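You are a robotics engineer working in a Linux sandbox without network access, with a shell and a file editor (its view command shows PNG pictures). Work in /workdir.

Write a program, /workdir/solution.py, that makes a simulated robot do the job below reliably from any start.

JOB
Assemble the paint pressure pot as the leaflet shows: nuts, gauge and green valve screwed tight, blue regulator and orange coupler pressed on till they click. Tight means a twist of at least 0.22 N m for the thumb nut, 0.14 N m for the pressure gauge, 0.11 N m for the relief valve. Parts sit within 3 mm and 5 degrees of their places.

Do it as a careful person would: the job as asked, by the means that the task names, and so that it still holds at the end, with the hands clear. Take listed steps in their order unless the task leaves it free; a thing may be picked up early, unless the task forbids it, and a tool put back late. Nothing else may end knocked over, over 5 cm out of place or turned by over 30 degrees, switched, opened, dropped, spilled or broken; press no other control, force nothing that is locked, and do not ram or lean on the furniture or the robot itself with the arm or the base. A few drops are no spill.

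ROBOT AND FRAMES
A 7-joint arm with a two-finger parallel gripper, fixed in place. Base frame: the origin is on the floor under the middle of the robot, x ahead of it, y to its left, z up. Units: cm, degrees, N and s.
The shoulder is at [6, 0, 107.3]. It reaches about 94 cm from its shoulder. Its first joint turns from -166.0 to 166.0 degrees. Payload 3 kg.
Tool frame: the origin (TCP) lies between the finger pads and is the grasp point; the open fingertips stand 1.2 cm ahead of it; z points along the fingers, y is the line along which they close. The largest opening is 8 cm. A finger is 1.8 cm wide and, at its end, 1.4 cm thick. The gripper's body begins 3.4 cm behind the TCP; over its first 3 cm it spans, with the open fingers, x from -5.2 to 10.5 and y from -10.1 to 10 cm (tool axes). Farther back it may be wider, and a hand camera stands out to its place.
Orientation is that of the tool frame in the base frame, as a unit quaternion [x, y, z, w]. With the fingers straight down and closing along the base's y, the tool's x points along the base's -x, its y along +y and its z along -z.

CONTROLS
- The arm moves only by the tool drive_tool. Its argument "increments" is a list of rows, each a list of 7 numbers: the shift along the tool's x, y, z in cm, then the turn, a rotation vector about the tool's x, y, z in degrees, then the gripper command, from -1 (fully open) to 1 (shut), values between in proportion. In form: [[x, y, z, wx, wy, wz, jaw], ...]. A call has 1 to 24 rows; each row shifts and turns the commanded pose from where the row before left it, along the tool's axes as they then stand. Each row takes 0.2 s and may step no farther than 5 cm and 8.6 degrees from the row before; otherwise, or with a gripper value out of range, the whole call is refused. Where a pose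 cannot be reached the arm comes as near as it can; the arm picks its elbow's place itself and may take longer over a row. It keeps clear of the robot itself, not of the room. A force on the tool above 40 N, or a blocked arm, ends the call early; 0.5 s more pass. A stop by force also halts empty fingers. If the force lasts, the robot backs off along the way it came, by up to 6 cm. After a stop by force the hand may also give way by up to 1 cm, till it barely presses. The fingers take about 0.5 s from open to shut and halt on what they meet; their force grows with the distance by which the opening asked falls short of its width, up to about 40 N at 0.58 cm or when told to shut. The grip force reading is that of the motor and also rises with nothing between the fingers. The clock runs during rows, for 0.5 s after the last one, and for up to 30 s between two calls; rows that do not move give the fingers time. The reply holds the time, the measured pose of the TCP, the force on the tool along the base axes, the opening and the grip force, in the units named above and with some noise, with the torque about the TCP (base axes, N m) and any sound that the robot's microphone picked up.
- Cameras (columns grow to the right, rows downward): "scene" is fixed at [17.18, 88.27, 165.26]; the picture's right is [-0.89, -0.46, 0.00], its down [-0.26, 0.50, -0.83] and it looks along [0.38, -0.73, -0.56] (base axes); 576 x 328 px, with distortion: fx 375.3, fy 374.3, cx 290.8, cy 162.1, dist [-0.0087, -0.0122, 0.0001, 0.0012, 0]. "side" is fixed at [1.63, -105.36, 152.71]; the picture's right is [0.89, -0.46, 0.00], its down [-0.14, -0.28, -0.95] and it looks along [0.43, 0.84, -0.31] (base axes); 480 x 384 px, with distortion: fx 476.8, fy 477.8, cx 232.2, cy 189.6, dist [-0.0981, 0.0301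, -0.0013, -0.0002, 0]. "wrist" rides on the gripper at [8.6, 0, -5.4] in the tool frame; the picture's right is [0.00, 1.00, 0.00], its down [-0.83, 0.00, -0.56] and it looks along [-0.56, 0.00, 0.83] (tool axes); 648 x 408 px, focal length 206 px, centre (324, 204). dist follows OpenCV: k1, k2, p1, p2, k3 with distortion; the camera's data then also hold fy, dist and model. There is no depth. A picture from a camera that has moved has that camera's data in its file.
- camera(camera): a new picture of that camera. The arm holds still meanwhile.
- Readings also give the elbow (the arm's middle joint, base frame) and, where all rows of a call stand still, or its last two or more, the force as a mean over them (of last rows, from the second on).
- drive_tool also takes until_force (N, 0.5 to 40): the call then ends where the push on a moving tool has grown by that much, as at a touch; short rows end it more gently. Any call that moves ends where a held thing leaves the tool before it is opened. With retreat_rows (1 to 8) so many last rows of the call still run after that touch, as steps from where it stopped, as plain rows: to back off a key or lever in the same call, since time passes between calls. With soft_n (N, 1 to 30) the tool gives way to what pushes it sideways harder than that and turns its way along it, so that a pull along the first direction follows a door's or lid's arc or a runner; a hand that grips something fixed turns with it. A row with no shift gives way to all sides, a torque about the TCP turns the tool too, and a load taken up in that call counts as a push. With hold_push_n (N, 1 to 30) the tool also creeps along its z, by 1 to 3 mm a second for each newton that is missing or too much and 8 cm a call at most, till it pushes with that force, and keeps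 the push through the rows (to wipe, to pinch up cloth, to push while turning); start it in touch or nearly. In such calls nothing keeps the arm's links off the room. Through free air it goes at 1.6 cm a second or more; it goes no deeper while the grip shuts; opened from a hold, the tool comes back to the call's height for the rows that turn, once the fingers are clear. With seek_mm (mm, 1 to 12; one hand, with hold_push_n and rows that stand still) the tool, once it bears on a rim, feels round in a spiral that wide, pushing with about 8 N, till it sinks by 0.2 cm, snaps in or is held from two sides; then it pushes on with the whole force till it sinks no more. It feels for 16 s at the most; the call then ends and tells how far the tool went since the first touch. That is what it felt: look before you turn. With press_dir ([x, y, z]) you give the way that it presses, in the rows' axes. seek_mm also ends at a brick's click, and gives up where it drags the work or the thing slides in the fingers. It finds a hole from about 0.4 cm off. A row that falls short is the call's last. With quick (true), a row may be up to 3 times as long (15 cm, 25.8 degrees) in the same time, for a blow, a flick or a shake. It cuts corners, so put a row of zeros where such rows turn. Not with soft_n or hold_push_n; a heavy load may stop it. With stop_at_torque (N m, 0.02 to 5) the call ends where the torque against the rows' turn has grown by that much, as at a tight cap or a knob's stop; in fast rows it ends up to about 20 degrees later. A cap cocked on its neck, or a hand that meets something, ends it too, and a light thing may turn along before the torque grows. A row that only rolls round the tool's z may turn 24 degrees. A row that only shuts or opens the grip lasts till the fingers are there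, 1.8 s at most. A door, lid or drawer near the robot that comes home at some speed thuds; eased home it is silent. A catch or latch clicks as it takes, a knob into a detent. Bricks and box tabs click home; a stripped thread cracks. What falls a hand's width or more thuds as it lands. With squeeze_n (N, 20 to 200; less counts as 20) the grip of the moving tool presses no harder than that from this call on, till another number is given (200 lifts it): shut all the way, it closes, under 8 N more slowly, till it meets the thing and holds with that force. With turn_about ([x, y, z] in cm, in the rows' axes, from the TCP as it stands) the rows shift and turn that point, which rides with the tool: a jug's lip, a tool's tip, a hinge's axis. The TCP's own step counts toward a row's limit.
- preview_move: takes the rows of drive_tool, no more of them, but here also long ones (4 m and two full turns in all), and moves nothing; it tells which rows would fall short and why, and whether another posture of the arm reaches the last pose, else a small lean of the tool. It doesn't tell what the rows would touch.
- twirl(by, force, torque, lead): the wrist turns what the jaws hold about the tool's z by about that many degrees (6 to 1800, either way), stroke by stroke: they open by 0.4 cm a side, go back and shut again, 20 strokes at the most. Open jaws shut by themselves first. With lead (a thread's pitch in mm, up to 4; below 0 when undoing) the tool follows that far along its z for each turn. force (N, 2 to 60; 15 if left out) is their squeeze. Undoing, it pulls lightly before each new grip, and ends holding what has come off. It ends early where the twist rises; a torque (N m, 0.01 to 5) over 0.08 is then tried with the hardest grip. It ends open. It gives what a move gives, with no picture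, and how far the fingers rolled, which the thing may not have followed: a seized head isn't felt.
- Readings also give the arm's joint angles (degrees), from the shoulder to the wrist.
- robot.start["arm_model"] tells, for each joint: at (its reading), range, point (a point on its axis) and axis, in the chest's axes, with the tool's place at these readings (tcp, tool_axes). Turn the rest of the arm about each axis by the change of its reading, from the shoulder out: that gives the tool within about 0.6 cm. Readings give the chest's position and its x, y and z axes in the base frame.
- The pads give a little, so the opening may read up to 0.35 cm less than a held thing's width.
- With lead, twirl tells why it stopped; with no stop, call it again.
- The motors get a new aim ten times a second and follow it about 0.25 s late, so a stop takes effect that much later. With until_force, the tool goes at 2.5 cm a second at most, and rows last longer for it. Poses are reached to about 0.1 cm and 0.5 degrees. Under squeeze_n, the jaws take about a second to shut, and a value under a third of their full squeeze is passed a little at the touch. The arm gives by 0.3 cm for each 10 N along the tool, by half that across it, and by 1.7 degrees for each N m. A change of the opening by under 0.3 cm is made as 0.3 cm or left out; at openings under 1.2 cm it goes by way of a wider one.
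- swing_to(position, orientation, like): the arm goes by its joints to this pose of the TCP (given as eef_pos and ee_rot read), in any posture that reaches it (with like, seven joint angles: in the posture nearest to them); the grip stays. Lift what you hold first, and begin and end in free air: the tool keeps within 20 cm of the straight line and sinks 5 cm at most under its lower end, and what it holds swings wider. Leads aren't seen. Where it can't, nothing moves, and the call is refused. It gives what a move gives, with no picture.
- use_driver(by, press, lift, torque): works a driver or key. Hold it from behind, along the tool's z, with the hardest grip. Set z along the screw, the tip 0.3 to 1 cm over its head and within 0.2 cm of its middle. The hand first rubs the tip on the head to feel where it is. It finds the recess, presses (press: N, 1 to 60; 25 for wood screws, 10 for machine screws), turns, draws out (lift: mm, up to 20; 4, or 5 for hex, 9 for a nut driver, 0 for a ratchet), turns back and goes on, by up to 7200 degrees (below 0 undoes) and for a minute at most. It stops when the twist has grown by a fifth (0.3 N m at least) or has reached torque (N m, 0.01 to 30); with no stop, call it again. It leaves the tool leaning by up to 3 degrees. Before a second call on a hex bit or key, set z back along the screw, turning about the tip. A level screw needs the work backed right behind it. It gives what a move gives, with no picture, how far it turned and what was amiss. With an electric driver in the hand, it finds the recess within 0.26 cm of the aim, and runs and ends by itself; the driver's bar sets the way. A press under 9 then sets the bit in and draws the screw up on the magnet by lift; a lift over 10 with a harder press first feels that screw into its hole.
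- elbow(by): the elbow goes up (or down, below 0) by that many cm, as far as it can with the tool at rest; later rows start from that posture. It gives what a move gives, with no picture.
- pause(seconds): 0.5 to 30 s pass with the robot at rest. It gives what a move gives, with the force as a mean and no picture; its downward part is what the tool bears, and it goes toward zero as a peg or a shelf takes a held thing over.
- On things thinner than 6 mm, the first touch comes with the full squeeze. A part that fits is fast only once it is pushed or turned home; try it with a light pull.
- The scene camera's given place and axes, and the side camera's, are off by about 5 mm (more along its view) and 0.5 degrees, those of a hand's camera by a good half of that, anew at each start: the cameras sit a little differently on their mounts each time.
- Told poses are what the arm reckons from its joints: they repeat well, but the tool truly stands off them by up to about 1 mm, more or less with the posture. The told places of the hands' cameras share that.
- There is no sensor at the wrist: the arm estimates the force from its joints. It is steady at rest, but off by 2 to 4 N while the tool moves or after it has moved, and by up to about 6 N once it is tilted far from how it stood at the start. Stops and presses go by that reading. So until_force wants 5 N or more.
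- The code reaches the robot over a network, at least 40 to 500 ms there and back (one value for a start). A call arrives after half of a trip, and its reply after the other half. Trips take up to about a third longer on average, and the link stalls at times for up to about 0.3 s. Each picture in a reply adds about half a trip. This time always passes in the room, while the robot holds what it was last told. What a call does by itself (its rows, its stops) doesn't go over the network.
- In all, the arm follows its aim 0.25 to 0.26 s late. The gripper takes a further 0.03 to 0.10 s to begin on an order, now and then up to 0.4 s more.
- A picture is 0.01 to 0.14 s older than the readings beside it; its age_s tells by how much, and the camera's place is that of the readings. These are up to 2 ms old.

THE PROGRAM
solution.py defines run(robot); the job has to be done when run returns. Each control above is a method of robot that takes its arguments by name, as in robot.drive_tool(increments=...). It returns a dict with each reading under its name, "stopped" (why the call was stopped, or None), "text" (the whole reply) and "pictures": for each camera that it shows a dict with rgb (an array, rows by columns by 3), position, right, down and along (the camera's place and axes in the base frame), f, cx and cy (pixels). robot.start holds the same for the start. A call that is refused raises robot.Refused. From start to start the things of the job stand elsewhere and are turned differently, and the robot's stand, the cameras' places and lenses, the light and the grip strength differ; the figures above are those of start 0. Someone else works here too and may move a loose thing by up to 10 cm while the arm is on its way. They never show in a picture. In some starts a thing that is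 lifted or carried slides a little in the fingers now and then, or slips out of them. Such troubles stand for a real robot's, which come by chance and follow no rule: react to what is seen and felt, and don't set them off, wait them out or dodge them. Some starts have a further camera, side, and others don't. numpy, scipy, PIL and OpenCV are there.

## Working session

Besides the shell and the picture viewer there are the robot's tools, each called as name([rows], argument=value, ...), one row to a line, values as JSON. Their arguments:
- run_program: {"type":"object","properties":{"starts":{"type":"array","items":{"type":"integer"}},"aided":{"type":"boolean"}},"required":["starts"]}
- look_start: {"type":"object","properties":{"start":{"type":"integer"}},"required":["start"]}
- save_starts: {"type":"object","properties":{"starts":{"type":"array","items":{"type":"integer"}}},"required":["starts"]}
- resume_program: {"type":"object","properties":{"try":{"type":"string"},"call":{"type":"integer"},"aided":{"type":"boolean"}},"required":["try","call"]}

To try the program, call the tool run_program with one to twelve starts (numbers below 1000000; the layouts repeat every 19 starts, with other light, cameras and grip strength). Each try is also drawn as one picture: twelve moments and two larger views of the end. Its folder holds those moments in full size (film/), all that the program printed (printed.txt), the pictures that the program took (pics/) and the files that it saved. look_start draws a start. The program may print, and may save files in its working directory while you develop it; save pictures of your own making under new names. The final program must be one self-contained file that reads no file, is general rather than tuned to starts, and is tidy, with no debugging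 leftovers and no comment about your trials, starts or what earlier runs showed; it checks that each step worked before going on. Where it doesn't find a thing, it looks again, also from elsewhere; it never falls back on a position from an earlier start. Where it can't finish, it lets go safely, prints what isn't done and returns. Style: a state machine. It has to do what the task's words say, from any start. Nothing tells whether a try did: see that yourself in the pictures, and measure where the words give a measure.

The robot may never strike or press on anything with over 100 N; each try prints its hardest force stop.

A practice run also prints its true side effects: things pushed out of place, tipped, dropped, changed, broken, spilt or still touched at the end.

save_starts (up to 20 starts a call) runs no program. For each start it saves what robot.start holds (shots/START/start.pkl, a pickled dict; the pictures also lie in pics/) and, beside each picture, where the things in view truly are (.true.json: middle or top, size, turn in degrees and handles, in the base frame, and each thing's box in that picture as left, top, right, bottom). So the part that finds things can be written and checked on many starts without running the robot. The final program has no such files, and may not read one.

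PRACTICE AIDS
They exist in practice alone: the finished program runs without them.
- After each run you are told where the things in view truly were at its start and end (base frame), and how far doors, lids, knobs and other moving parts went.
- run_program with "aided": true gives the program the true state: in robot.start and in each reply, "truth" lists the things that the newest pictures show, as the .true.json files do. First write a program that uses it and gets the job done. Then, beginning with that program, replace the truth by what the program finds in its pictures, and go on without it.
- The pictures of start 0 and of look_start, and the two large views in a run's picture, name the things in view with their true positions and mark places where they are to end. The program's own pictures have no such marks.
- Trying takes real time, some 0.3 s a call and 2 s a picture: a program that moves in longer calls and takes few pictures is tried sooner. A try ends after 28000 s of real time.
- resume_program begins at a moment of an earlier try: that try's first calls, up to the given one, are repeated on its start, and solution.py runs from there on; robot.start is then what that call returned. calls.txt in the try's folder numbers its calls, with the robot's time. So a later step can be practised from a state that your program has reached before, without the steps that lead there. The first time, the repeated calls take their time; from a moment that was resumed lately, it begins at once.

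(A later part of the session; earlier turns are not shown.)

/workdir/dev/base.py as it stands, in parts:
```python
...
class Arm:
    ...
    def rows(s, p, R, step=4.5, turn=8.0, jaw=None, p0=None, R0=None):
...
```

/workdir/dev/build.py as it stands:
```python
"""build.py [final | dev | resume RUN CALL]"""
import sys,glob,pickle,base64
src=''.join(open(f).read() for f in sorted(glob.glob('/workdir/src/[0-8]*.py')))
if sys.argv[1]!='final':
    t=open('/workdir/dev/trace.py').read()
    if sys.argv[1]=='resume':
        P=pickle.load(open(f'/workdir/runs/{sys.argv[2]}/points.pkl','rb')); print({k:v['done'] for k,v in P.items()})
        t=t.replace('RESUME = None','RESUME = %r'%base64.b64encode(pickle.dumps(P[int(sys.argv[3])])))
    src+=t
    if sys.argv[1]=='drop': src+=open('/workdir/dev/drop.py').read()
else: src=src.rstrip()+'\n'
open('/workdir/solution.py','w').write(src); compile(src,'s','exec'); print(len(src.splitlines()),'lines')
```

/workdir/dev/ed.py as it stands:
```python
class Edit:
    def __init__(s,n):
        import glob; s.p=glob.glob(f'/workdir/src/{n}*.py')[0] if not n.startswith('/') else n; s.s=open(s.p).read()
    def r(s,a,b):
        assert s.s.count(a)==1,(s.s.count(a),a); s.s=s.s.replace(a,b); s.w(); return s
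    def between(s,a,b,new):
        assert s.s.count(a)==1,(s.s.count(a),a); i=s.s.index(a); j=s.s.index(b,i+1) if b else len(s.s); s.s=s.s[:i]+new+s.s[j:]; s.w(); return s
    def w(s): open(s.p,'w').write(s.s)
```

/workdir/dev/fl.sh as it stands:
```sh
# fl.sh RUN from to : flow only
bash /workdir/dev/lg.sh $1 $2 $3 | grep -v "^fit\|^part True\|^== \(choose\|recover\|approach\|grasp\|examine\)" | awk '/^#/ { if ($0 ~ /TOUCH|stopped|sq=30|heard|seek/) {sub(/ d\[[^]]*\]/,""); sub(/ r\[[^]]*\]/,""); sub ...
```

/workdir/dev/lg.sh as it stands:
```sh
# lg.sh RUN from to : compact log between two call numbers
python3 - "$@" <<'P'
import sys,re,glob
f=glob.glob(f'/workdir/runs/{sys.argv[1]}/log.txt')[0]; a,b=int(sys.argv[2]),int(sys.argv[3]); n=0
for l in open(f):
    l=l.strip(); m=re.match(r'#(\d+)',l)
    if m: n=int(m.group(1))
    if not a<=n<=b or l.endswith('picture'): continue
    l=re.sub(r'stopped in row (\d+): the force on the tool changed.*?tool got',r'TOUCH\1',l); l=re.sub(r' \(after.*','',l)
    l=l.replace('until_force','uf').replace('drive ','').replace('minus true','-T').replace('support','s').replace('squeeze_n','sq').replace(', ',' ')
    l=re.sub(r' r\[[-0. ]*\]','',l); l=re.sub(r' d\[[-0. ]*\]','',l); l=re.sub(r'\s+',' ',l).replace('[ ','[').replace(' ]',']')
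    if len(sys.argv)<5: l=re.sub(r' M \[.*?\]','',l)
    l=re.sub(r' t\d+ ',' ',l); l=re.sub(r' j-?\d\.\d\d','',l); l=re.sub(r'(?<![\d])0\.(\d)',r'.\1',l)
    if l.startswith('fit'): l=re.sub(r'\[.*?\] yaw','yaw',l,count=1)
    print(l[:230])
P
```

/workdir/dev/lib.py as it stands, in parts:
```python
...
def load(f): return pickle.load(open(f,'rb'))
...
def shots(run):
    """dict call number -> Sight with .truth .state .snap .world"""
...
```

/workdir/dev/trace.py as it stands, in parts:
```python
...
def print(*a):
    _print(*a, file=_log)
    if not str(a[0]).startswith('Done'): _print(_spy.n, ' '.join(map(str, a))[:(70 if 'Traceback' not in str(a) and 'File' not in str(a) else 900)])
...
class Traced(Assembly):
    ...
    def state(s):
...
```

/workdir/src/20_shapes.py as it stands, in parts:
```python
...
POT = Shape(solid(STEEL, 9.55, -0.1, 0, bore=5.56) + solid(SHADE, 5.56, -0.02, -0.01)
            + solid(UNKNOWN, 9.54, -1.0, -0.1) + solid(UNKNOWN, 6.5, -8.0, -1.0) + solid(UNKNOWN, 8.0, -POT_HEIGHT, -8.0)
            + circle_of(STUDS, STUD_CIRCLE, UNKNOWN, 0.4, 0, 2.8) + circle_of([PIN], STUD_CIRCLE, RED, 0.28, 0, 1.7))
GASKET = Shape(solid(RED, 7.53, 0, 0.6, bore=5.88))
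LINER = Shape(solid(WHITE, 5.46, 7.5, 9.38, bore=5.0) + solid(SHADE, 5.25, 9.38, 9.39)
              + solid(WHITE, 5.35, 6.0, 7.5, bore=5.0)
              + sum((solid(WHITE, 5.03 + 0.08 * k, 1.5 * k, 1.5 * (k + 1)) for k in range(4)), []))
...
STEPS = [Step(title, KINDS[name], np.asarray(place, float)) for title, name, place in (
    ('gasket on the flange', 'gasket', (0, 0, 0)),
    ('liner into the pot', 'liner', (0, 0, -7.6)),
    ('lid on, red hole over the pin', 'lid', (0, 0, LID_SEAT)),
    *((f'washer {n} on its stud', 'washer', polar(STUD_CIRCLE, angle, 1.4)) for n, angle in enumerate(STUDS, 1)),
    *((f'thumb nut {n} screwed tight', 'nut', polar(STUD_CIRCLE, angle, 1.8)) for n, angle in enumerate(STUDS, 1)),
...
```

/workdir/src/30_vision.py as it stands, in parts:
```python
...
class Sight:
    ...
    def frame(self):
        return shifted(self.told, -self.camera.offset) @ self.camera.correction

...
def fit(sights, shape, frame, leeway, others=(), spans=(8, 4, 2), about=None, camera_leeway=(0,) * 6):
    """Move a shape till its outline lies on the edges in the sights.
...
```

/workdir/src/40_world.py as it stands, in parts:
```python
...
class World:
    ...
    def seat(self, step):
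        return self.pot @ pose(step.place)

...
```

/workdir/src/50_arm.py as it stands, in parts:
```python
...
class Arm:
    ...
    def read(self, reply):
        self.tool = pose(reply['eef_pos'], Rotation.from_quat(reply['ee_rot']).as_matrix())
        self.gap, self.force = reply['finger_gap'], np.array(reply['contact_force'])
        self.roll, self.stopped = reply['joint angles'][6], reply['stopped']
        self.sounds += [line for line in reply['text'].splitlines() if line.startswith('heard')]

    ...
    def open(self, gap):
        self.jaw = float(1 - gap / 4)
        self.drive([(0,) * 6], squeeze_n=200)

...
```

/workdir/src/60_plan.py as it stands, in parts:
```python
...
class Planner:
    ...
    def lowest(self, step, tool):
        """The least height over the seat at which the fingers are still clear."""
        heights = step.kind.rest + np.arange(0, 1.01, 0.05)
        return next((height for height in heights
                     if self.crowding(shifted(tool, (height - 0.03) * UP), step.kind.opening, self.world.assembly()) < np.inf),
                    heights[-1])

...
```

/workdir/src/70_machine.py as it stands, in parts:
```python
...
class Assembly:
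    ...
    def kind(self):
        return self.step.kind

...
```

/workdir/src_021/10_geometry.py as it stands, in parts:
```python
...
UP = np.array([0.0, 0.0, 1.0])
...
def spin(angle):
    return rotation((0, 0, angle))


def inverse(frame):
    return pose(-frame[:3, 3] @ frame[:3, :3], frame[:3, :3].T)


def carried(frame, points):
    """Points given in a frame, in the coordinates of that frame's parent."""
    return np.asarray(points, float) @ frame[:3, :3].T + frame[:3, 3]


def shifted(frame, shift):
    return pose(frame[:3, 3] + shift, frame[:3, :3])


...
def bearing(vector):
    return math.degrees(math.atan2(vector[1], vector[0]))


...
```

```bash
cd /workdir; cat dev/lib.py; cat dev/drop.py; cat dev/mockall.sh
```

```text
import glob,pickle,sys,time,os
for _f in sorted(glob.glob('/workdir/src/[0-8]*.py')): exec(compile(open(_f).read(),_f,'exec'))
np.set_printoptions(precision=3,suppress=True,linewidth=170)
def load(f): return pickle.load(open(f,'rb'))
def told_of(pic): return pose(pic['position'],Rotation.from_matrix(np.array([pic['right'],pic['down'],pic['along']],float).T).as_matrix())
def frozen(c): c.learn=lambda *a:None; return c
def cam_of(files):
    c=Camera()
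    for f in files:
        d=load(f); c.learn(pose(*d['pose'][:2]),told_of(d['pictures']['wrist']))
    return frozen(c)
def sight(cam,f):
    d=load(f); s=Sight(cam,d['pictures']['wrist'],None,d['pose'][2]); s.truth=d.get('truth',[]); s.name=f; s.raw=d['pictures']['wrist']['rgb']; return s
def overlay(s,items,crop=None,k=3,mask=False,size=None):
    pts=np.vstack([s.project(carried(fr,sh.skin())) for sh,fr,_ in items]) if crop is None else None
    if crop is None:
        lo=np.clip(pts.min(0)-12,0,s.size-20); hi=np.clip(pts.max(0)+12,lo+20,s.size); crop=(*lo.astype(int),*hi.astype(int))
    l,t,r,b=crop
    if size: k=size/max(r-l,b-t)
    im=cv2.resize(np.ascontiguousarray(s.raw[t:b,l:r,::-1]),None,fx=k,fy=k,interpolation=cv2.INTER_CUBIC)
    P=lambda u:tuple(int(v) for v in ((u-(l,t)+0.5)*k).round())
    for sh,fr,oth in items:
        e=s.edges(sh,fr,oth,2); u=s.project(e.points); err=np.abs(((u-e.pixels)*e.normals).sum(1))
        for a,w,x in zip(u,e.weights,err): cv2.circle(im,P(a),1,(0,255,0) if w>0.2 and x<1.3 else (255,0,255),-1)
    if mask:
        m=s.fingers.copy(); m[int(s.last_row):]=1
        for c in cv2.findContours(m,cv2.RETR_LIST,cv2.CHAIN_APPROX_SIMPLE)[0]: cv2.polylines(im,[np.array([P(p[0]) for p in c])],True,(0,255,255))
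    return np.ascontiguousarray(im[::-1,::-1])
def grid(ims,cols,out,labels=None):
    H=max(i.shape[0] for i in ims); W=max(i.shape[1] for i in ims); M=np.zeros((H*((len(ims)+cols-1)//cols),W*cols,3),np.uint8)
    for n,i in enumerate(ims):
        y,x=n//cols*H,n%cols*W; M[y:y+i.shape[0],x:x+i.shape[1]]=i
        if labels: cv2.putText(M,labels[n],(x+2,y+12),0,0.42,(0,255,255))
    cv2.imwrite('/workdir/v/'+out,M)
import json
NAMES = dict(lid='pot lid', gasket='lid gasket', liner='pot liner', regulator='air regulator', gauge='pressure gauge', valve='relief valve', coupler='hose coupler', tube='pickup tube', nut='thumb nut', washer='brass washer')
def pic_of(png):
    j=json.load(open(png[:-3]+'json')); j['rgb']=np.ascontiguousarray(cv2.imread(png)[...,::-1]); return j
def shots(run):
    """dict call number -> Sight with .truth .state .snap .world"""
    run=glob.glob(f'/workdir/runs/{run}')[0]; S=load(run+'/shots.pkl'); P=[p for p in sorted(glob.glob(run+'/pics/*_wrist.png'),key=lambda p:int(os.path.basename(p).split('_')[0])) if not os.path.basename(p).startswith('000')]; out={}
    for d,p in zip(S,P[len(P)-len(S):]):
        pic=pic_of(p); n=d['snap']; cam=frozen(Camera()); cam.offset=n.get('offset',np.zeros(3)); cam.mount,cam.correction,cam.gains=n['mount'],n['correction'],n['gains']
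        s=Sight(cam,pic,None,d['gap']); s.truth,s.state,s.snap,s.raw,s.n,s.world=d['truth'],d['state'],n,pic['rgb'],d['n'],None
        if n['pot'] is not None:
            w=s.world=World(n['pot']); w.board=n['board']; w.done=STEPS[:n['done']]; w.furniture=[(Box(a,b),f) for a,b,f in n['furniture']]; w.loose=[Part(KINDS[k],f) for k,f,su in n['loose']]
            s.step=STEPS[min(n['done'],13)]
        out[d['n']]=s
    return out
def true_of(s,kind,near):
    T=[t for t in s.truth if NAMES[kind.name] in t['name']]
    return min(T,key=lambda t:np.linalg.norm(np.subtract(t['centre'],near))) if T else None


# practice only: let parts fall on the way, to try the recovery
SHORT = True
ALWAYS, SOME, COUNT, LEAST_R = ['tube'], ['nut', 'valve', 'gauge', 'coupler', 'regulator', 'washer', 'liner', 'gasket', 'lid'], 5, 5
WEIGHT = np.array([3, 3, 3, 3, 3, 2, 0.7, 0.7, 0.7])
_travel = Traced.travel
def _dropping(s, goal):
    arm = s.arm
    if s.at != 'carry' or s.kind.name not in s.victims: return _travel(s, goal)
    s.victims.remove(s.kind.name)
    path = [arm.tool]
    for g in [*s.plan.route(goal, s.load()), goal]: path += arm.between(path[-1], g, arm.STEP)
    far = [i for i, p in enumerate(path[:22]) if i > 1 and apart(p @ s.now.held, s.world.pot) > LEAST_R + s.kind.shape.extent + 4] or [1]
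    cut = far[int(len(far) * s.rng.random() ** 0.5)]
    moves = [inverse(a) @ b for a, b in zip(path, path[1:])][:cut + 1]
    rows = [[*map(float, m[:3, 3]), *map(float, rotation_vector(m[:3, :3])), 1.0 if i < cut - 1 else 1 - (s.kind.opening + 1) / 4] for i, m in enumerate(moves)]
    arm.read(s.robot.drive_tool(increments=rows + [[0] * 6 + rows[-1][6:]] * 2))
    arm.shut(200)
    raise Trouble(f'practice drop of the {s.kind.name}')
Traced.travel = _dropping
_init = Traced.__init__
def _new(s, robot):
    _init(s, robot)
    s.rng = np.random.default_rng(int(robot.start['pictures']['wrist']['rgb'].sum()))
    s.victims = ALWAYS + list(s.rng.choice(SOME, COUNT, False, WEIGHT / WEIGHT.sum()))
    if SHORT: STEPS[:] = [st for st in STEPS if not any(d in st.title for d in '23')]
Traced.__init__ = _new
_finish = Traced.finish
def _skip(s):
    if s.world and s.left and s.kind.name != 'lid':
        name = s.kind.name; print('SKIP', name)
        try: s.put_away()
        except Trouble: pass
        STEPS[len(s.world.done):] = [st for st in s.left if st.kind.name not in (name, 'coupler' if name == 'tube' else '')]
        s.now = Progress(); s.arm.open(4); s.arm.rise(3)
        return State.CHOOSE
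    return _finish(s)
Traced.finish = _skip
cd /workdir; export OMP_NUM_THREADS=1 OPENBLAS_NUM_THREADS=1
timeout 570 python3 -u dev/mock.py ${2:-0,1,2,3,4,5,6,7,8} $1 > /tmp/m1.txt 2>&1 &
timeout 570 python3 -u dev/mock.py ${3:-9,10,11,12,13,14,15,16,17,18} $1 > /tmp/m2.txt 2>&1; wait
cat /tmp/m1.txt /tmp/m2.txt | awk '{k=$1 $2; if($1=="[NEAR]"){k=$1}; if(k!=p||$1=="=="){print}; p=k}' | cut -c1-150 | tr '\n' '|' | sed 's/|== /\n/g; s/The pot is assembled./OK/g'
```

```bash
cd /workdir; cat > /tmp/e.py <<'EOF'
exec(open('/workdir/dev/ed.py').read())
Edit('40').r("""        over = shape.lowest(frame) - self.floor
        if abs(over) < 0.6 and not kind.large:
            found = fit(sights, shape, shifted(frame, -over * UP), (0.3, 0.3, 0.03, 0, 0, 6), bodies, (3, 2))
        else:
            found = fit(sights, shape, frame, (0.3, 0.3, 0.3, 5, 5, 6), bodies, (4, 2))
""","""        found = fit(sights, shape, frame, (0.3, 0.3, 0.3, 5, 5, 6), bodies, (4, 2))
        over = shape.lowest(frame) - self.floor
        if abs(over) < 0.6 and not kind.large:
            on_floor = fit(sights, shape, shifted(frame, -over * UP), (0.3, 0.3, 0.03, 0, 0, 6), bodies, (3, 2))
            found = on_floor if on_floor.support > found.support - 0.1 else found
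""")
Edit('60').r("POT_LEEWAY = 4.0 ","POT_LEEWAY = 3.5 ")
EOF
python3 /tmp/e.py; python3 dev/build.py dev; bash dev/fl.sh 022_start72 300 400 | head -90
```

```text
2006 lines
== tighten
== release
== verify
seated True seat | -T [-.06 -.01 -.02] tt 0
Done: pressure gauge screwed tight.
== search
KNOWN 0 [-0. -32.6 7.2] tilt 0 | -T [.01 -.04 -.11] tt 0; 0 [10.3 -43.2 .4] tilt 92 | -T [14.79 -.26 -6.83] tt 0; 0 [9.4 -42.4 .9] tilt 88 | -
KNOWN 0 [10.3 -43.2 .4] tilt 92 | -T [14.79 -.26 -6.83] tt 0; 0 [9.4 -42.4 .9] tilt 88 | -T [13.57 -.32 -6.38] tt 0; 0 [6.9 -40.2 .9] tilt 88 
KNOWN 0 [10.3 -43.2 .4] tilt 92 | -T [14.79 -.26 -6.83] tt 0; 0 [9.4 -42.4 .9] tilt 88 | -T [13.57 -.32 -6.38] tt 0; 0 [12.4 -49.1 .9] tilt 88
KNOWN 0 [10.3 -43.2 .4] tilt 92 | -T [14.79 -.26 -6.83] tt 0; 0 [12.4 -49.1 .9] tilt 88 | -T [20.47 -2.95 -6.37] tt 0;
KNOWN 0 [12.4 -49.1 .9] tilt 88 | -T [20.47 -2.95 -6.37] tt 0;
KNOWN
GRIP detours 0 opening 3.5 slant 0 way [0. 0. 1.]
#368 n1 sq=30 -> [68.35 24.38 110.77] F [-.5 .7 -.5] gap 1.94
== carry
#371 n13 -> [50.12 42.16 128.25] F [1.4 1.3 .2] gap 4.55 heard: thud thud
CARRY: practice drop of the tube
== search
KNOWN 0 [-8.5 -12.1 .9] tilt 88 | -T [-.01 -.05 .01] tt 88;
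KNOWN 1 [-8.5 -12.2 .9] tilt 88 | -T [.01 -.07 .06] tt 88;
GRIP detours 0 opening 3.5 slant 46 way [0. 0. 1.]
#392 n1 sq=30 -> [44.37 27.87 99.12] F [-.1 1.3 -2.7] gap 2.2
== carry
held True change [-.05 -.29 -.61] [.72 -.12 -0.] [45.39 47.11 112.93] yaw 151.0 tilt .6 | -T [.15 -.23 -.72] tt 0
== insert
```

run_program(starts=[77,131,119,154,134,109], aided=true)

```text
start 77: the program ran to its end; ended at 1019 s after 469 calls; force stops 0; side effects: none; picture: runs/026_start77/film.png
truly, at the start (base frame, cm): lid gasket middle [75.0, -22.3, 98.7], turned -90.0 degrees; pot liner middle [64.0, -8.0, 102.3], turned -90.0 degrees; pot lid middle [72.5, 43.0, 99.9], turned -90.0 degrees; brass washer middle [51.5, 48.5, 98.5], turned -90.0 degrees; brass washer middle [51.5, 41.5, 98.5], turned -90.0 degrees; brass washer middle [51.5, 34.5, 98.5], turned -90.0 degrees; pickup tube middle [60.5, -21.0, 104.8], turned -90.0 degrees; thumb nut middle [57.5, 48.3, 98.9], turned -90.0 degrees; thumb nut middle [57.5, 41.3, 98.9], turned -90.0 degrees; thumb nut middle [57.5, 34.3, 98.9], turned -90.0 degrees; pressure gauge middle [52.0, -20.0, 99.8], turned -90.0 degrees; relief valve middle [52.0, -13.5, 99.6], turned -90.0 degrees; air regulator middle [52.0, -27.0, 100.2], turned -90.0 degrees; hose coupler middle [52.0, -7.5, 99.4], turned -90.0 degrees; pressure pot body middle [60.5, 11.5, 103.6], turned -90.0 degrees
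truly, at the end (base frame, cm): lid gasket middle [60.5, 11.3, 107.1], turned -73.0 degrees; pot liner middle [60.4, 11.5, 103.9], turned -88.0 degrees; pot lid middle [60.5, 11.6, 109.7], turned -87.0 degrees; brass washer middle [56.8, 4.4, 108.4], turned -41.0 degrees; brass washer middle [56.1, 18.4, 108.4], turned -133.0 degrees; brass washer middle [68.5, 12.0, 108.4], turned -94.0 degrees; pickup tube middle [60.5, 11.5, 107.4], turned -86.0 degrees; thumb nut middle [56.9, 4.3, 109.9], turned -25.0 degrees; thumb nut middle [56.2, 18.4, 109.9], turned 34.0 degrees; thumb nut middle [68.7, 11.9, 109.9], turned -26.0 degrees; pressure gauge middle [62.6, 15.7, 112.2], turned 20.0 degrees; relief valve middle [55.8, 11.3, 112.0], turned 109.0 degrees; air regulator middle [63.1, 7.6, 112.7], turned -87.0 degrees; hose coupler middle [60.5, 11.5, 115.4], turned -87.0 degrees; pressure pot body middle [60.4, 11.5, 103.6], turned -87.0 degrees
truly, parts that move: palm sander switch turns from 0 (shut) to 50 (open) degrees: -0 at the start, -0 to -0 on the way, -0 at the end
469 The pot is assembled.
calls 469 t 1019 cpu 35

start 131: the program ran to its end; ended at 1491 s after 650 calls; force stops 0; side effects: none; picture: runs/026_start131/film.png
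truly, at the start (base frame, cm): lid gasket middle [70.0, -17.3, 98.7], turned -90.0 degrees; pot liner middle [59.0, -3.0, 102.3], turned -90.0 degrees; pot lid middle [67.5, 48.0, 99.9], turned -90.0 degrees; brass washer middle [46.5, 53.5, 98.5], turned -90.0 degrees; brass washer middle [46.5, 46.5, 98.5], turned -90.0 degrees; brass washer middle [46.5, 39.5, 98.5], turned -90.0 degrees; pickup tube middle [55.5, -16.0, 104.8], turned -90.0 degrees; thumb nut middle [52.5, 53.3, 98.9], turned -90.0 degrees; thumb nut middle [52.5, 46.3, 98.9], turned -90.0 degrees; thumb nut middle [52.5, 39.3, 98.9], turned -90.0 degrees; pressure gauge middle [47.0, -15.0, 99.8], turned -90.0 degrees; relief valve middle [47.0, -8.5, 99.6], turned -90.0 degrees; air regulator middle [47.0, -22.0, 100.2], turned -90.0 degrees; hose coupler middle [47.0, -2.5, 99.4], turned -90.0 degrees; pressure pot body middle [55.5, 16.5, 103.6], turned -90.0 degrees
truly, at the end (base frame, cm): lid gasket middle [55.1, 16.5, 107.1], turned -80.0 degrees; pot liner middle [55.0, 16.6, 103.9], turned -95.0 degrees; pot lid middle [55.0, 16.5, 109.7], turned -95.0 degrees; brass washer middle [50.4, 10.0, 108.4], turned -50.0 degrees; brass washer middle [51.7, 23.9, 108.4], turned -141.0 degrees; brass washer middle [63.1, 15.7, 108.4], turned -103.0 degrees; pickup tube middle [55.0, 16.5, 107.4], turned -81.0 degrees; thumb nut middle [50.4, 10.1, 109.9], turned 53.0 degrees; thumb nut middle [51.8, 23.9, 109.9], turned -11.0 degrees; thumb nut middle [62.9, 15.8, 109.9], turned 165.0 degrees; pressure gauge middle [57.7, 20.3, 112.2], turned 25.0 degrees; relief valve middle [50.3, 16.9, 112.0], turned -102.0 degrees; air regulator middle [57.0, 12.2, 112.7], turned -81.0 degrees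; hose coupler middle [55.0, 16.5, 115.4], turned -95.0 degrees; pressure pot body middle [55.0, 16.6, 103.6], turned -95.0 degrees
truly, parts that move: palm sander switch turns from 0 (shut) to 50 (open) degrees: -0 at the start, -0 to -0 on the way, -0 at the end
152 CARRY: stopped in row 7: the held thing left the tool; the commanded p
395 GRASP: the valve did not come up with the hand
413 CARRY: stopped in row 5: the held thing left the tool; the commanded p
458 SET_DOWN: stopped in row 5: the held thing left the tool; the commande
650 The pot is assembled.
calls 650 t 1491 cpu 83

start 119: the program ran to its end; ended at 922 s after 474 calls; force stops 0; side effects: none; picture: runs/026_start119/film.png
truly, at the start (base frame, cm): lid gasket middle [65.3, 26.7, 98.7], turned -45.0 degrees; pot liner middle [47.4, 29.0, 102.3], turned -45.0 degrees; pot lid middle [17.3, 71.1, 99.9], turned -45.0 degrees; brass washer middle [-1.4, 60.1, 98.5], turned -45.0 degrees; brass washer middle [3.5, 55.2, 98.5], turned -45.0 degrees; brass washer middle [8.5, 50.2, 98.5], turned -45.0 degrees; pickup tube middle [54.1, 17.3, 104.8], turned -45.0 degrees; thumb nut middle [2.9, 64.2, 98.9], turned -45.0 degrees; thumb nut middle [7.9, 59.3, 98.9], turned -45.0 degrees; thumb nut middle [12.8, 54.3, 98.9], turned -45.0 degrees; pressure gauge middle [47.4, 12.0, 99.8], turned -45.0 degrees; relief valve middle [42.8, 16.6, 99.6], turned -45.0 degrees; air regulator middle [52.3, 7.1, 100.2], turned -45.0 degrees; hose coupler middle [38.5, 20.9, 99.4], turned -45.0 degrees; pressure pot body middle [31.1, 40.3, 103.6], turned -45.0 degrees; leaflet middle [47.5, 56.7, 115.4], turned -45.0 degrees
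truly, at the end (base frame, cm): lid gasket middle [31.0, 40.6, 107.1], turned -31.0 degrees; pot liner middle [31.0, 40.3, 103.9], turned -45.0 degrees; pot lid middle [31.1, 40.3, 109.7], turned -44.0 degrees; brass washer middle [33.2, 32.6, 108.4], turned 1.0 degrees; brass washer middle [23.2, 42.3, 108.4], turned -90.0 degrees; brass washer middle [36.7, 46.1, 108.4], turned -52.0 degrees; pickup tube middle [31.1, 40.3, 107.4], turned -46.0 degrees; thumb nut middle [33.3, 32.4, 109.9], turned -43.0 degrees; thumb nut middle [23.3, 42.3, 109.9], turned -26.0 degrees; thumb nut middle [36.8, 46.2, 109.9], turned 46.0 degrees; pressure gauge middle [29.8, 44.8, 112.2], turned 62.0 degrees; relief valve middle [27.8, 36.9, 112.0], turned 0.0 degrees; air regulator middle [35.6, 39.1, 112.7], turned -89.0 degrees; hose coupler middle [31.1, 40.3, 115.4], turned -45.0 degrees; pressure pot body middle [31.0, 40.3, 103.6], turned -44.0 degrees; leaflet middle [47.5, 56.7, 115.4], turned -45.0 degrees
truly, parts that move: palm sander switch turns from 0 (shut) to 50 (open) degrees: -0 at the start, -0 to -0 on the way, -0 at the end; cordless driver battery catch turns from 0 (shut) to 20 (open) degrees: -0 at the start, -0 to -0 on the way, -0 at the end
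474 The pot is assembled.
calls 474 t 922 cpu 36

start 154: the program ran to its end; ended at 1016 s after 473 calls; force stops 0; side effects: none; picture: runs/026_start154/film.png
truly, at the start (base frame, cm): lid gasket middle [75.0, -27.3, 98.7], turned -90.0 degrees; pot liner middle [64.0, -13.0, 102.3], turned -90.0 degrees; pot lid middle [72.5, 38.0, 99.9], turned -90.0 degrees; brass washer middle [51.5, 43.5, 98.5], turned -90.0 degrees; brass washer middle [51.5, 36.5, 98.5], turned -90.0 degrees; brass washer middle [51.5, 29.5, 98.5], turned -90.0 degrees; pickup tube middle [60.5, -26.0, 104.8], turned -90.0 degrees; thumb nut middle [57.5, 43.3, 98.9], turned -90.0 degrees; thumb nut middle [57.5, 36.3, 98.9], turned -90.0 degrees; thumb nut middle [57.5, 29.3, 98.9], turned -90.0 degrees; pressure gauge middle [52.0, -25.0, 99.8], turned -90.0 degrees; relief valve middle [52.0, -18.5, 99.6], turned -90.0 degrees; air regulator middle [52.0, -32.0, 100.2], turned -90.0 degrees; hose coupler middle [52.0, -12.5, 99.4], turned -90.0 degrees; pressure pot body middle [60.5, 6.5, 103.6], turned -90.0 degrees; leaflet middle [83.7, 6.5, 115.4], turned -90.0 degrees
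truly, at the end (base frame, cm): lid gasket middle [60.4, 6.5, 107.1], turned -75.0 degrees; pot liner middle [60.4, 6.5, 103.9], turned -90.0 degrees; pot lid middle [60.3, 6.6, 109.7], turned -90.0 degrees; brass washer middle [56.4, -0.4, 108.4], turned -44.0 degrees; brass washer middle [56.3, 13.6, 108.4], turned -136.0 degrees; brass washer middle [68.4, 6.7, 108.4], turned -89.0 degrees; pickup tube middle [60.2, 6.6, 107.4], turned -32.0 degrees; thumb nut middle [56.5, -0.5, 109.9], turned -41.0 degrees; thumb nut middle [56.4, 13.7, 109.9], turned 33.0 degrees; thumb nut middle [68.6, 6.6, 109.9], turned -21.0 degrees; pressure gauge middle [62.7, 10.6, 112.2], turned 16.0 degrees; relief valve middle [55.6, 6.6, 112.0], turned -60.0 degrees; air regulator middle [62.7, 2.5, 112.7], turned -131.0 degrees; hose coupler middle [60.2, 6.6, 115.4], turned -90.0 degrees; pressure pot body middle [60.3, 6.6, 103.6], turned -90.0 degrees; leaflet middle [83.7, 6.5, 115.4], turned -90.0 degrees
truly, parts that move: palm sander switch turns from 0 (shut) to 50 (open) degrees: -0 at the start, -0 to -0 on the way, -0 at the end
473 The pot is assembled.
calls 473 t 1016 cpu 35

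start 134: the program ran to its end; ended at 968 s after 481 calls; force stops 0; side effects: none; picture: runs/026_start134/film.png
truly, at the start (base frame, cm): lid gasket middle [75.0, -22.3, 98.7], turned -90.0 degrees; pot liner middle [64.0, -8.0, 102.3], turned -90.0 degrees; pot lid middle [72.5, 43.0, 99.9], turned -90.0 degrees; brass washer middle [51.5, 48.5, 98.5], turned -90.0 degrees; brass washer middle [51.5, 41.5, 98.5], turned -90.0 degrees; brass washer middle [51.5, 34.5, 98.5], turned -90.0 degrees; pickup tube middle [60.5, -21.0, 104.8], turned -90.0 degrees; thumb nut middle [57.5, 48.3, 98.9], turned -90.0 degrees; thumb nut middle [57.5, 41.3, 98.9], turned -90.0 degrees; thumb nut middle [57.5, 34.3, 98.9], turned -90.0 degrees; pressure gauge middle [52.0, -20.0, 99.8], turned -90.0 degrees; relief valve middle [52.0, -13.5, 99.6], turned -90.0 degrees; air regulator middle [52.0, -27.0, 100.2], turned -90.0 degrees; hose coupler middle [52.0, -7.5, 99.4], turned -90.0 degrees
truly, at the end (base frame, cm): lid gasket middle [60.5, 11.2, 107.1], turned -75.0 degrees; pot liner middle [60.3, 11.3, 103.9], turned -89.0 degrees; pot lid middle [60.5, 11.3, 109.7], turned -89.0 degrees; brass washer middle [56.5, 4.2, 108.4], turned -45.0 degrees; brass washer middle [56.4, 18.2, 108.4], turned -131.0 degrees; brass washer middle [68.5, 11.5, 108.4], turned -96.0 degrees; pickup tube middle [60.5, 11.3, 107.4], turned -73.0 degrees; thumb nut middle [56.6, 4.3, 109.9], turned 13.0 degrees; thumb nut middle [56.4, 18.3, 109.9], turned 31.0 degrees; thumb nut middle [68.7, 11.3, 109.9], turned -21.0 degrees; pressure gauge middle [62.8, 15.4, 112.2], turned 16.0 degrees; relief valve middle [55.8, 11.3, 112.0], turned 23.0 degrees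; air regulator middle [62.9, 7.3, 112.7], turned -89.0 degrees; hose coupler middle [60.5, 11.3, 115.4], turned -88.0 degrees
truly, parts that move: palm sander switch turns from 0 (shut) to 50 (open) degrees: -0 at the start, -0 to -0 on the way, -0 at the end
481 The pot is assembled.
calls 481 t 968 cpu 37

start 109: the program ran to its end; ended at 1026 s after 485 calls; force stops 0; side effects: none; picture: runs/026_start109/film.png
truly, at the start (base frame, cm): lid gasket middle [75.9, 23.2, 98.7], turned -45.0 degrees; pot liner middle [58.0, 25.5, 102.3], turned -45.0 degrees; pot lid middle [27.9, 67.5, 99.9], turned -45.0 degrees; brass washer middle [9.2, 56.6, 98.5], turned -45.0 degrees; brass washer middle [14.1, 51.6, 98.5], turned -45.0 degrees; brass washer middle [19.1, 46.7, 98.5], turned -45.0 degrees; pickup tube middle [64.7, 13.8, 104.8], turned -45.0 degrees; thumb nut middle [13.5, 60.7, 98.9], turned -45.0 degrees; thumb nut middle [18.5, 55.8, 98.9], turned -45.0 degrees; thumb nut middle [23.4, 50.8, 98.9], turned -45.0 degrees; pressure gauge middle [58.0, 8.5, 99.8], turned -45.0 degrees; relief valve middle [53.4, 13.1, 99.6], turned -45.0 degrees; air regulator middle [62.9, 3.6, 100.2], turned -45.0 degrees; hose coupler middle [49.1, 17.3, 99.4], turned -45.0 degrees; pressure pot body middle [41.7, 36.8, 103.6], turned -45.0 degrees
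truly, at the end (base frame, cm): lid gasket middle [41.7, 36.9, 107.1], turned -31.0 degrees; pot liner middle [41.7, 36.8, 103.9], turned -46.0 degrees; pot lid middle [41.8, 36.9, 109.7], turned -46.0 degrees; brass washer middle [43.7, 29.1, 108.4], turned 0.0 degrees; brass washer middle [33.9, 39.0, 108.4], turned -92.0 degrees; brass washer middle [47.4, 42.5, 108.4], turned -53.0 degrees; pickup tube middle [41.8, 36.9, 107.4], turned -46.0 degrees; thumb nut middle [43.8, 29.1, 109.9], turned 43.0 degrees; thumb nut middle [34.0, 39.1, 109.9], turned 27.0 degrees; thumb nut middle [47.6, 42.6, 109.9], turned 24.0 degrees; pressure gauge middle [40.6, 41.4, 112.2], turned 46.0 degrees; relief valve middle [38.4, 33.6, 112.0], turned 135.0 degrees; air regulator middle [46.3, 35.6, 112.7], turned -31.0 degrees; hose coupler middle [41.8, 36.9, 115.4], turned -45.0 degrees; pressure pot body middle [41.7, 36.8, 103.6], turned -45.0 degrees
truly, parts that move: palm sander switch turns from 0 (shut) to 50 (open) degrees: -0 at the start, -0 to -0 on the way, -0 at the end
485 The pot is assembled.
calls 485 t 1026 cpu 37
```

```bash
cd /workdir; cat > /tmp/a.py <<'EOF'
exec(open('/workdir/dev/lib.py').read())
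S=shots('022_start72')
prev=None
for n,s in S.items():
    if s.world:
        L=[carried(inverse(s.world.board),p.middle).round(1).tolist() for p in s.world.loose if p.kind.name=='tube']
        if L!=prev: print(n,s.state,L)
        prev=L
EOF
python3 /tmp/a.py | head -40
```

```text
5 calibrate []
333 examine [[-0.0, -32.6, 7.2], [10.3, -43.2, 0.4], [9.4, -42.4, 0.9], [6.9, -40.2, 0.9], [12.4, -49.1, 0.9]]
339 examine [[10.3, -43.2, 0.4], [9.4, -42.4, 0.9], [6.9, -40.2, 0.9], [12.4, -49.1, 0.9], [0.0, -32.5, 7.2]]
346 examine [[10.3, -43.2, 0.4], [9.4, -42.4, 0.9], [12.4, -49.1, 0.9], [0.0, -32.5, 7.2]]
353 examine [[10.3, -43.2, 0.4], [12.4, -49.1, 0.9], [0.0, -32.5, 7.2]]
359 examine [[12.4, -49.1, 0.9], [0.0, -32.5, 7.2]]
363 approach [[0.0, -32.5, 7.2]]
365 grasp [[-0.1, -32.5, 7.2]]
377 search []
381 examine [[-8.5, -12.1, 0.9]]
387 approach [[-8.5, -12.2, 0.9]]
389 grasp [[-8.4, -12.2, 0.9]]
397 carry []
```

```bash
cd /workdir; cat > dev/errs.py <<'EOF'
"""errs.py RUNGLOB : true offsets of the seated parts from their places, in the pot's true frame, from the last truth seen"""
exec(open('/workdir/dev/lib.py').read())
for run in sorted(glob.glob(f'/workdir/runs/{sys.argv[1]}')):
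    S=load(run+'/shots.pkl'); rows=[]
    for d in S:
        T={}
        for t in d['truth']: T.setdefault(t['name'],[]).append(t)
        pot=[t for t in d['truth'] if 'pot body' in t['name']]; g=[t for t in d['truth'] if 'gasket' in t['name']]
        if pot and g and g[0]['centre'][2]>106.9 and g[0]['centre'][2]<107.3:
            e=np.subtract(g[0]['centre'],pot[0]['centre'])[:2]@spin(pot[0]['yaw']+90)[:2,:2]
            r=(d['snap']['done'],tuple(e.round(2)))
            if not rows or np.abs(np.subtract(rows[-1][1],r[1])).max()>0.025: rows.append(r)
    print(os.path.basename(run),' '.join(f'{a}:({b[0]:.2f},{b[1]:.2f})' for a,b in rows))
EOF
python3 dev/errs.py '026*'; python3 dev/errs.py '019*'; python3 - <<'EOF'
import pickle
S=pickle.load(open('/workdir/runs/026_start119/shots.pkl','rb'))
print(S[-1]['truth'][:3])
EOF
```

```text
026_start109 0:(0.07,-0.07) 3:(0.00,0.00) 7:(0.07,-0.07) 8:(0.07,0.07) 9:(0.00,0.00) 10:(0.07,0.07)
026_start119 0:(0.14,0.14) 6:(0.21,0.07) 7:(0.14,0.14) 10:(0.22,0.21)
026_start131 0:(0.10,-0.10) 6:(0.00,-0.10) 7:(0.00,0.00) 8:(0.11,-0.09)
026_start134 0:(0.00,-0.10) 6:(0.10,-0.10)
026_start154 0:(0.00,-0.10) 6:(0.10,-0.10) 9:(0.10,-0.20) 10:(0.10,-0.10)
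026_start77 0:(0.00,-0.10) 1:(0.10,-0.20) 6:(-0.00,-0.20) 7:(0.09,-0.20) 8:(-0.01,-0.20) 9:(0.09,-0.20)
019_start57 0:(0.00,-0.10) 8:(0.10,-0.20) 9:(-0.00,-0.10) 10:(0.10,-0.20)
019_start58 0:(0.00,0.00) 1:(0.00,-0.10)
019_start59 0:(0.10,-0.10) 5:(0.00,-0.10) 6:(0.10,-0.10) 8:(0.00,-0.10)
019_start61 0:(0.07,-0.21) 1:(0.07,-0.35) 7:(0.14,-0.29) 9:(0.05,-0.36) 10:(0.13,-0.29)
019_start62 0:(0.00,-0.14) 1:(0.07,-0.21) 2:(0.14,-0.14) 6:(0.07,-0.07) 7:(0.14,-0.14) 8:(0.07,-0.21)
019_start63 0:(0.07,-0.07) 6:(0.00,0.00) 9:(0.07,-0.07)
019_start64 0:(0.00,-0.20)
019_start65 0:(-0.07,-0.07) 6:(0.00,-0.14) 8:(-0.07,-0.07)
[{'name': 'lid gasket', 'centre': [31.0, 40.6, 107.1], 'size': [15.1, 15.1, 0.6], 'yaw': -31.0, 'tilt': 0, 'foot_top_z': [106.8, 107.4]}, {'name': 'pot liner', 'centre': [31.0, 40.3, 103.9], 'size': [10.9, 10.9, 9.4], 'yaw': -45.0, 'tilt': 0, 'foot_top_z': [99.2, 108.6]}, {'name': 'pot lid', 'centre': [31.1, 40.3, 109.7], 'size': [19.2, 19.2, 4.6], 'yaw': -44.0, 'tilt': 0, 'foot_top_z': [107.4, 112.0]}]
```

```bash
cd /workdir; bash dev/lg.sh 026_start119 14 42 | cut -c1-200
```

```text
#14 n14 d[-27.49 9.64 -1.71] r[-5. 11. 52.] -> [10.66 62.62 117.52] F [.1 -.2 1.4] gap 8.01 J7 3.6
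#16 n22 d[10.6 -56.06 2.06] r[-12. 0. 61.] -> [53.54 20.58 117.54] F [-.9 -.6 1.7] gap 8.01 J7 -.1
== choose gasket on the flange
== approach gasket on the flange
#18 n12 d[-14.32 -7.62 7.42] r[2. -12. -22.] -> [69.92 21.89 108.19] F [.0 -.7 -1.4] gap 2.97 J7 -30.5
part True [65.16 26.56 98.24] yaw 45.1 tilt .0 | -T [-.14 -.14 -.16] yaw .0 true tilt 0
GRIP detours 0 opening 3.0 slant 0 way [0. 0. 1.]
== grasp gasket on the flange
#20 n3 d[.04 -.04 5.05] -> [69.96 21.9 103.13] F [.4 -.2 .5] gap 2.97 J7 -31.0
part True [65.18 26.56 98.24] yaw 45.1 tilt .0 | -T [-.12 -.14 -.16] yaw .0 true tilt 0
#22 n7 d[.04 0. 3.37] uf=7 -> [69.94 21.8 99.7] F [.3 .6 .0] gap 2.97 J7 -31.4
#23 n4 d[-.01 .03 .56] uf=7 -> [69.89 21.88 99.16] F [-.1 -.3 .0] gap 2.97 J7 -30.9
#24 n1 sq=25 -> [69.88 21.9 99.16] F [-.3 -.2 .0] gap 1.59 J7 -30.8
#25 n8 d[0. -.04 -4.] uf=13 -> [69.9 21.84 103.17] F [-.1 -.1 -1.1] gap 1.59 J7 -30.3
== carry gasket on the flange
#26 n18 d[8.52 35.06 -9.07] r[0. -0. -15.] -> [36.94 36.79 112.04] F [.6 .6 -1.5] gap 1.59 J7 -9.6
held True change [-.03 .04 -.01] [.39 .07 -.16] [31.12 40.17 111.14] yaw 60.0 tilt .5 | -T [-.08 -.03 -.16] yaw .0 true tilt 0
fit POT yaw 44.9 tilt .0 moved [-.01 -0. .02] s .88 count 258
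== insert gasket on the flange
#28 n2 d[-.02 .07 .51] uf=7 -> [36.86 36.84 111.41] F [-.2 -.1 -.3] gap 1.59 J7 -9.1
#29 n1 d[-.04 -.03 .12] uf=7 -> [36.91 36.89 111.39] F [-.5 -.4 -1.1] gap 1.59 J7 -9.2
#30 n15 d[0. .02 1.46] uf=5 -> [36.91 36.93 109.86] F [-.5 -.1 .4] gap 1.59 J7 -9.2
#31 n14 d[0. .02 1.33] uf=5 -> [36.99 36.88 108.62] F [-.3 .2 .7] gap 1.59 J7 -9.3
#32 n7 d[0. .01 .69] uf=5 -> [36.97 36.87 107.96] F [.2 .0 1.4] gap 1.59 J7 -9.3
== release gasket on the flange
#33 n1 sq=200 -> [36.98 36.86 107.92] F [.3 -.4 1.6] gap 3.0 J7 -9.3
#34 n9 d[-.01 -.07 -4.5] uf=13 -> [37.0 36.81 112.39] F [-1.5 -.7 -.9] gap 3.0 J7 -8.8
== verify gasket on the flange
fit POT yaw 44.9 tilt .0 moved [-.02 -.02 -.03] s .59 count 340
fit GASKET yaw 44.9 tilt .5 moved [-.03 .2 -.01] s .69 count 163
fit GASKET yaw 44.9 tilt .2 moved [.01 .25 -.1] s .83 count 132
fit GASKET yaw 44.8 tilt 3.8 moved [.02 .2 -.33] s .27 count 188
seated True seat | -T [-.04 -.3 -.16] yaw .0 true tilt 0
fit POT yaw 44.7 tilt .0 moved [.01 0. -.03] s .59 count 353
Done: gasket on the flange.
== choose liner into the pot
== approach liner into the pot
#36 n11 d[1.67 -18.13 -2.9] r[-1. 0. -0.] -> [51.86 26.34 115.45] F [-1.3 -.6 -.1] gap 1.89 J7 -29.1
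part True [47.34 28.93 97.44] yaw 45.1 tilt .0 | -T [-.06 -.07 -.16] yaw .0 true tilt 0
GRIP detours 0 opening 1.9 slant 0 way [0. 0. 1.]
== grasp liner into the pot
#38 n3 d[.01 .02 5.01] -> [51.8 26.4 110.49] F [-.8 -.6 1.2] gap 1.89 J7 -29.2
part True [47.31 28.93 97.44] yaw 45.1 tilt .0 | -T [-.09 -.07 -.16] yaw .0 true tilt 0
#40 n7 d[.01 -.03 3.45] uf=7 -> [51.76 26.39 107.02] F [-.7 -.3 -.8] gap 1.89 J7 -29.8
#41 n4 d[.01 -.07 .58] uf=7 -> [51.85 26.35 106.42] F [-.5 -.9 .1] gap 1.89 J7 -29.2
#42 n1 sq=20 -> [51.83 26.34 106.47] F [-.9 -.9 .3] gap .3 J7 -29.4
```

```bash
cd /workdir; cat > dev/t14.py <<'EOF'
exec(open('/workdir/dev/lib.py').read())
for run in sorted(glob.glob(f'/workdir/runs/{sys.argv[1]}')):
    S=shots(os.path.basename(run)); out=[]; grip=None
    for n,s in S.items():
        if not s.world or s.snap['done']>2: continue
        w=s.world; done=s.snap['done']
        if done==0 and s.state=='carry': grip=bearing(carried(inverse(w.pot),s.tool[:3,3]))
        if done==1 and s.state=='carry': lg=bearing(carried(inverse(w.pot),s.tool[:3,3])); out.append(f'[liner grip {lg:.0f}]')
        if not (s.state=='verify' and done<2 or s.state=='carry' and done==1): continue
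        oth=[(LINER,w.seat(STEPS[1]))] if done==1 and s.state=='verify' else [(LINER,s.tool@s.snap['held'])] if done==1 else []
        p=fit([s],POT,w.pot,(0.5,0.5,0.03,0,0,1.5),[(GASKET,w.pot)]+oth,spans=(6,3,2))
        g=fit([s],GASKET,p.frame,(0.4,0.4,0.02,0,0,0),[(POT,p.frame)]+oth,spans=(8,5,3,2))
        e=carried(inverse(p.frame),g.frame[:3,3])[:2]
        P=[t for t in s.truth if 'pot body' in t['name']]; G=[t for t in s.truth if 'gasket' in t['name']]
        t=np.subtract(G[0]['centre'],P[0]['centre'])[:2]@p.frame[:2,:2] if P and G else None
        out.append(f'{s.state[0]}{done} {e.round(2)} s{p.support:.1f},{g.support:.1f} T{t.round(2) if t is not None else ""}')
    print(os.path.basename(run),f'grip {grip:.0f}',' | '.join(out))
EOF
python3 dev/t14.py '026*'; python3 dev/t14.py '019*'
```

```text
026_start109 grip -75 v0 [0.1 0. ] s0.6,0.9 T[ 0.07 -0.07] | [liner grip -45] | c1 [ 0.08 -0.  ] s0.8,0.9 T[ 0.07 -0.07] | v1 [0.07 0.02] s0.8,0.8 T[ 0.07 -0.07]
026_start119 grip -75 v0 [0.19 0.14] s0.6,0.8 T[0.14 0.14] | [liner grip -75] | c1 [0.16 0.18] s0.6,0.8 T[0.14 0.14] | v1 [0.16 0.18] s0.6,0.9 T[0.14 0.14]
026_start131 grip -74 v0 [ 0.11 -0.04] s0.7,0.8 T[ 0.1 -0.1] | [liner grip -164] | c1 [ 0.06 -0.05] s0.8,1.0 T[ 0.1 -0.1] | v1 [ 0.07 -0.07] s0.6,0.8 T[ 0.1 -0.1]
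026_start134 grip -74 v0 [ 0.07 -0.13] s0.7,0.9 T[ 0.  -0.1] | [liner grip -75] | c1 [ 0.03 -0.08] s0.8,0.9 T[ 0.  -0.1] | v1 [ 0.04 -0.07] s0.7,0.8 T[ 0.  -0.1]
026_start154 grip -76 v0 [ 0.04 -0.16] s0.7,0.9 T[ 0.  -0.1] | [liner grip -75] | c1 [-0.01 -0.09] s0.7,0.9 T[ 0.  -0.1] | v1 [ 0.03 -0.09] s0.6,0.9 T[ 0.  -0.1]
026_start77 grip -74 v0 [ 0.06 -0.16] s0.7,0.9 T[ 0.  -0.1] | [liner grip -75] | c1 [ 0.03 -0.1 ] s0.8,0.9 T[ 0.  -0.1] | v1 [ 0.06 -0.21] s0.7,0.9 T[ 0.1 -0.2]
019_start57 grip -74 v0 [ 0.04 -0.14] s0.7,0.9 T[ 0.  -0.1] | [liner grip -74] | c1 [ 0.02 -0.1 ] s0.8,0.9 T[ 0.  -0.1] | v1 [ 0.03 -0.09] s0.7,0.9 T[ 0.  -0.1]
019_start58 grip -75 v0 [ 0.02 -0.03] s0.7,0.9 T[0. 0.] | [liner grip -75] | c1 [-0.02  0.01] s0.8,0.9 T[0. 0.] | v1 [ 0.02 -0.07] s0.8,0.9 T[-0.  -0.1]
019_start59 grip -73 v0 [ 0.07 -0.16] s0.7,0.9 T[ 0.1 -0.1] | [liner grip -75] | c1 [ 0.04 -0.08] s0.8,0.9 T[ 0.1 -0.1] | v1 [ 0.05 -0.06] s0.7,0.8 T[ 0.1 -0.1]
019_start61 grip -76 v0 [ 0.05 -0.2 ] s0.7,0.9 T[ 0.07 -0.21] | [liner grip -75] | c1 [ 0.03 -0.1 ] s0.9,0.9 T[ 0.07 -0.21] | v1 [ 0.13 -0.23] s0.6,0.8 T[ 0.07 -0.35]
019_start62 grip -76 v0 [ 0.01 -0.13] s0.7,0.9 T[ 0.   -0.14] | [liner grip -74] | c1 [-0.02 -0.06] s0.8,1.0 T[ 0.   -0.14] | v1 [ 0.08 -0.11] s0.6,0.8 T[ 0.07 -0.21]
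019_start63 grip -165 v0 [0.02 0.01] s0.7,0.9 T[ 0.07 -0.07] | [liner grip 165] | c1 [ 0.07 -0.03] s0.8,0.9 T[ 0.07 -0.07] | v1 [0.05 0.01] s0.7,0.8 T[ 0.07 -0.07]
019_start64 grip -75 v0 [ 0.05 -0.16] s0.7,0.9 T[ 0.  -0.2] | [liner grip -74] | c1 [ 0.02 -0.11] s0.8,0.9 T[ 0.  -0.2] | v1 [ 0.03 -0.11] s0.6,0.9 T[ 0.  -0.2]
019_start65 grip -75 v0 [ 0.01 -0.17] s0.7,0.8 T[-0.07 -0.07] | [liner grip -75] | c1 [-0.05 -0.09] s0.8,0.9 T[-0.07 -0.07] | v1 [-0.01 -0.09] s0.7,0.9 T[-0.07 -0.07]
```

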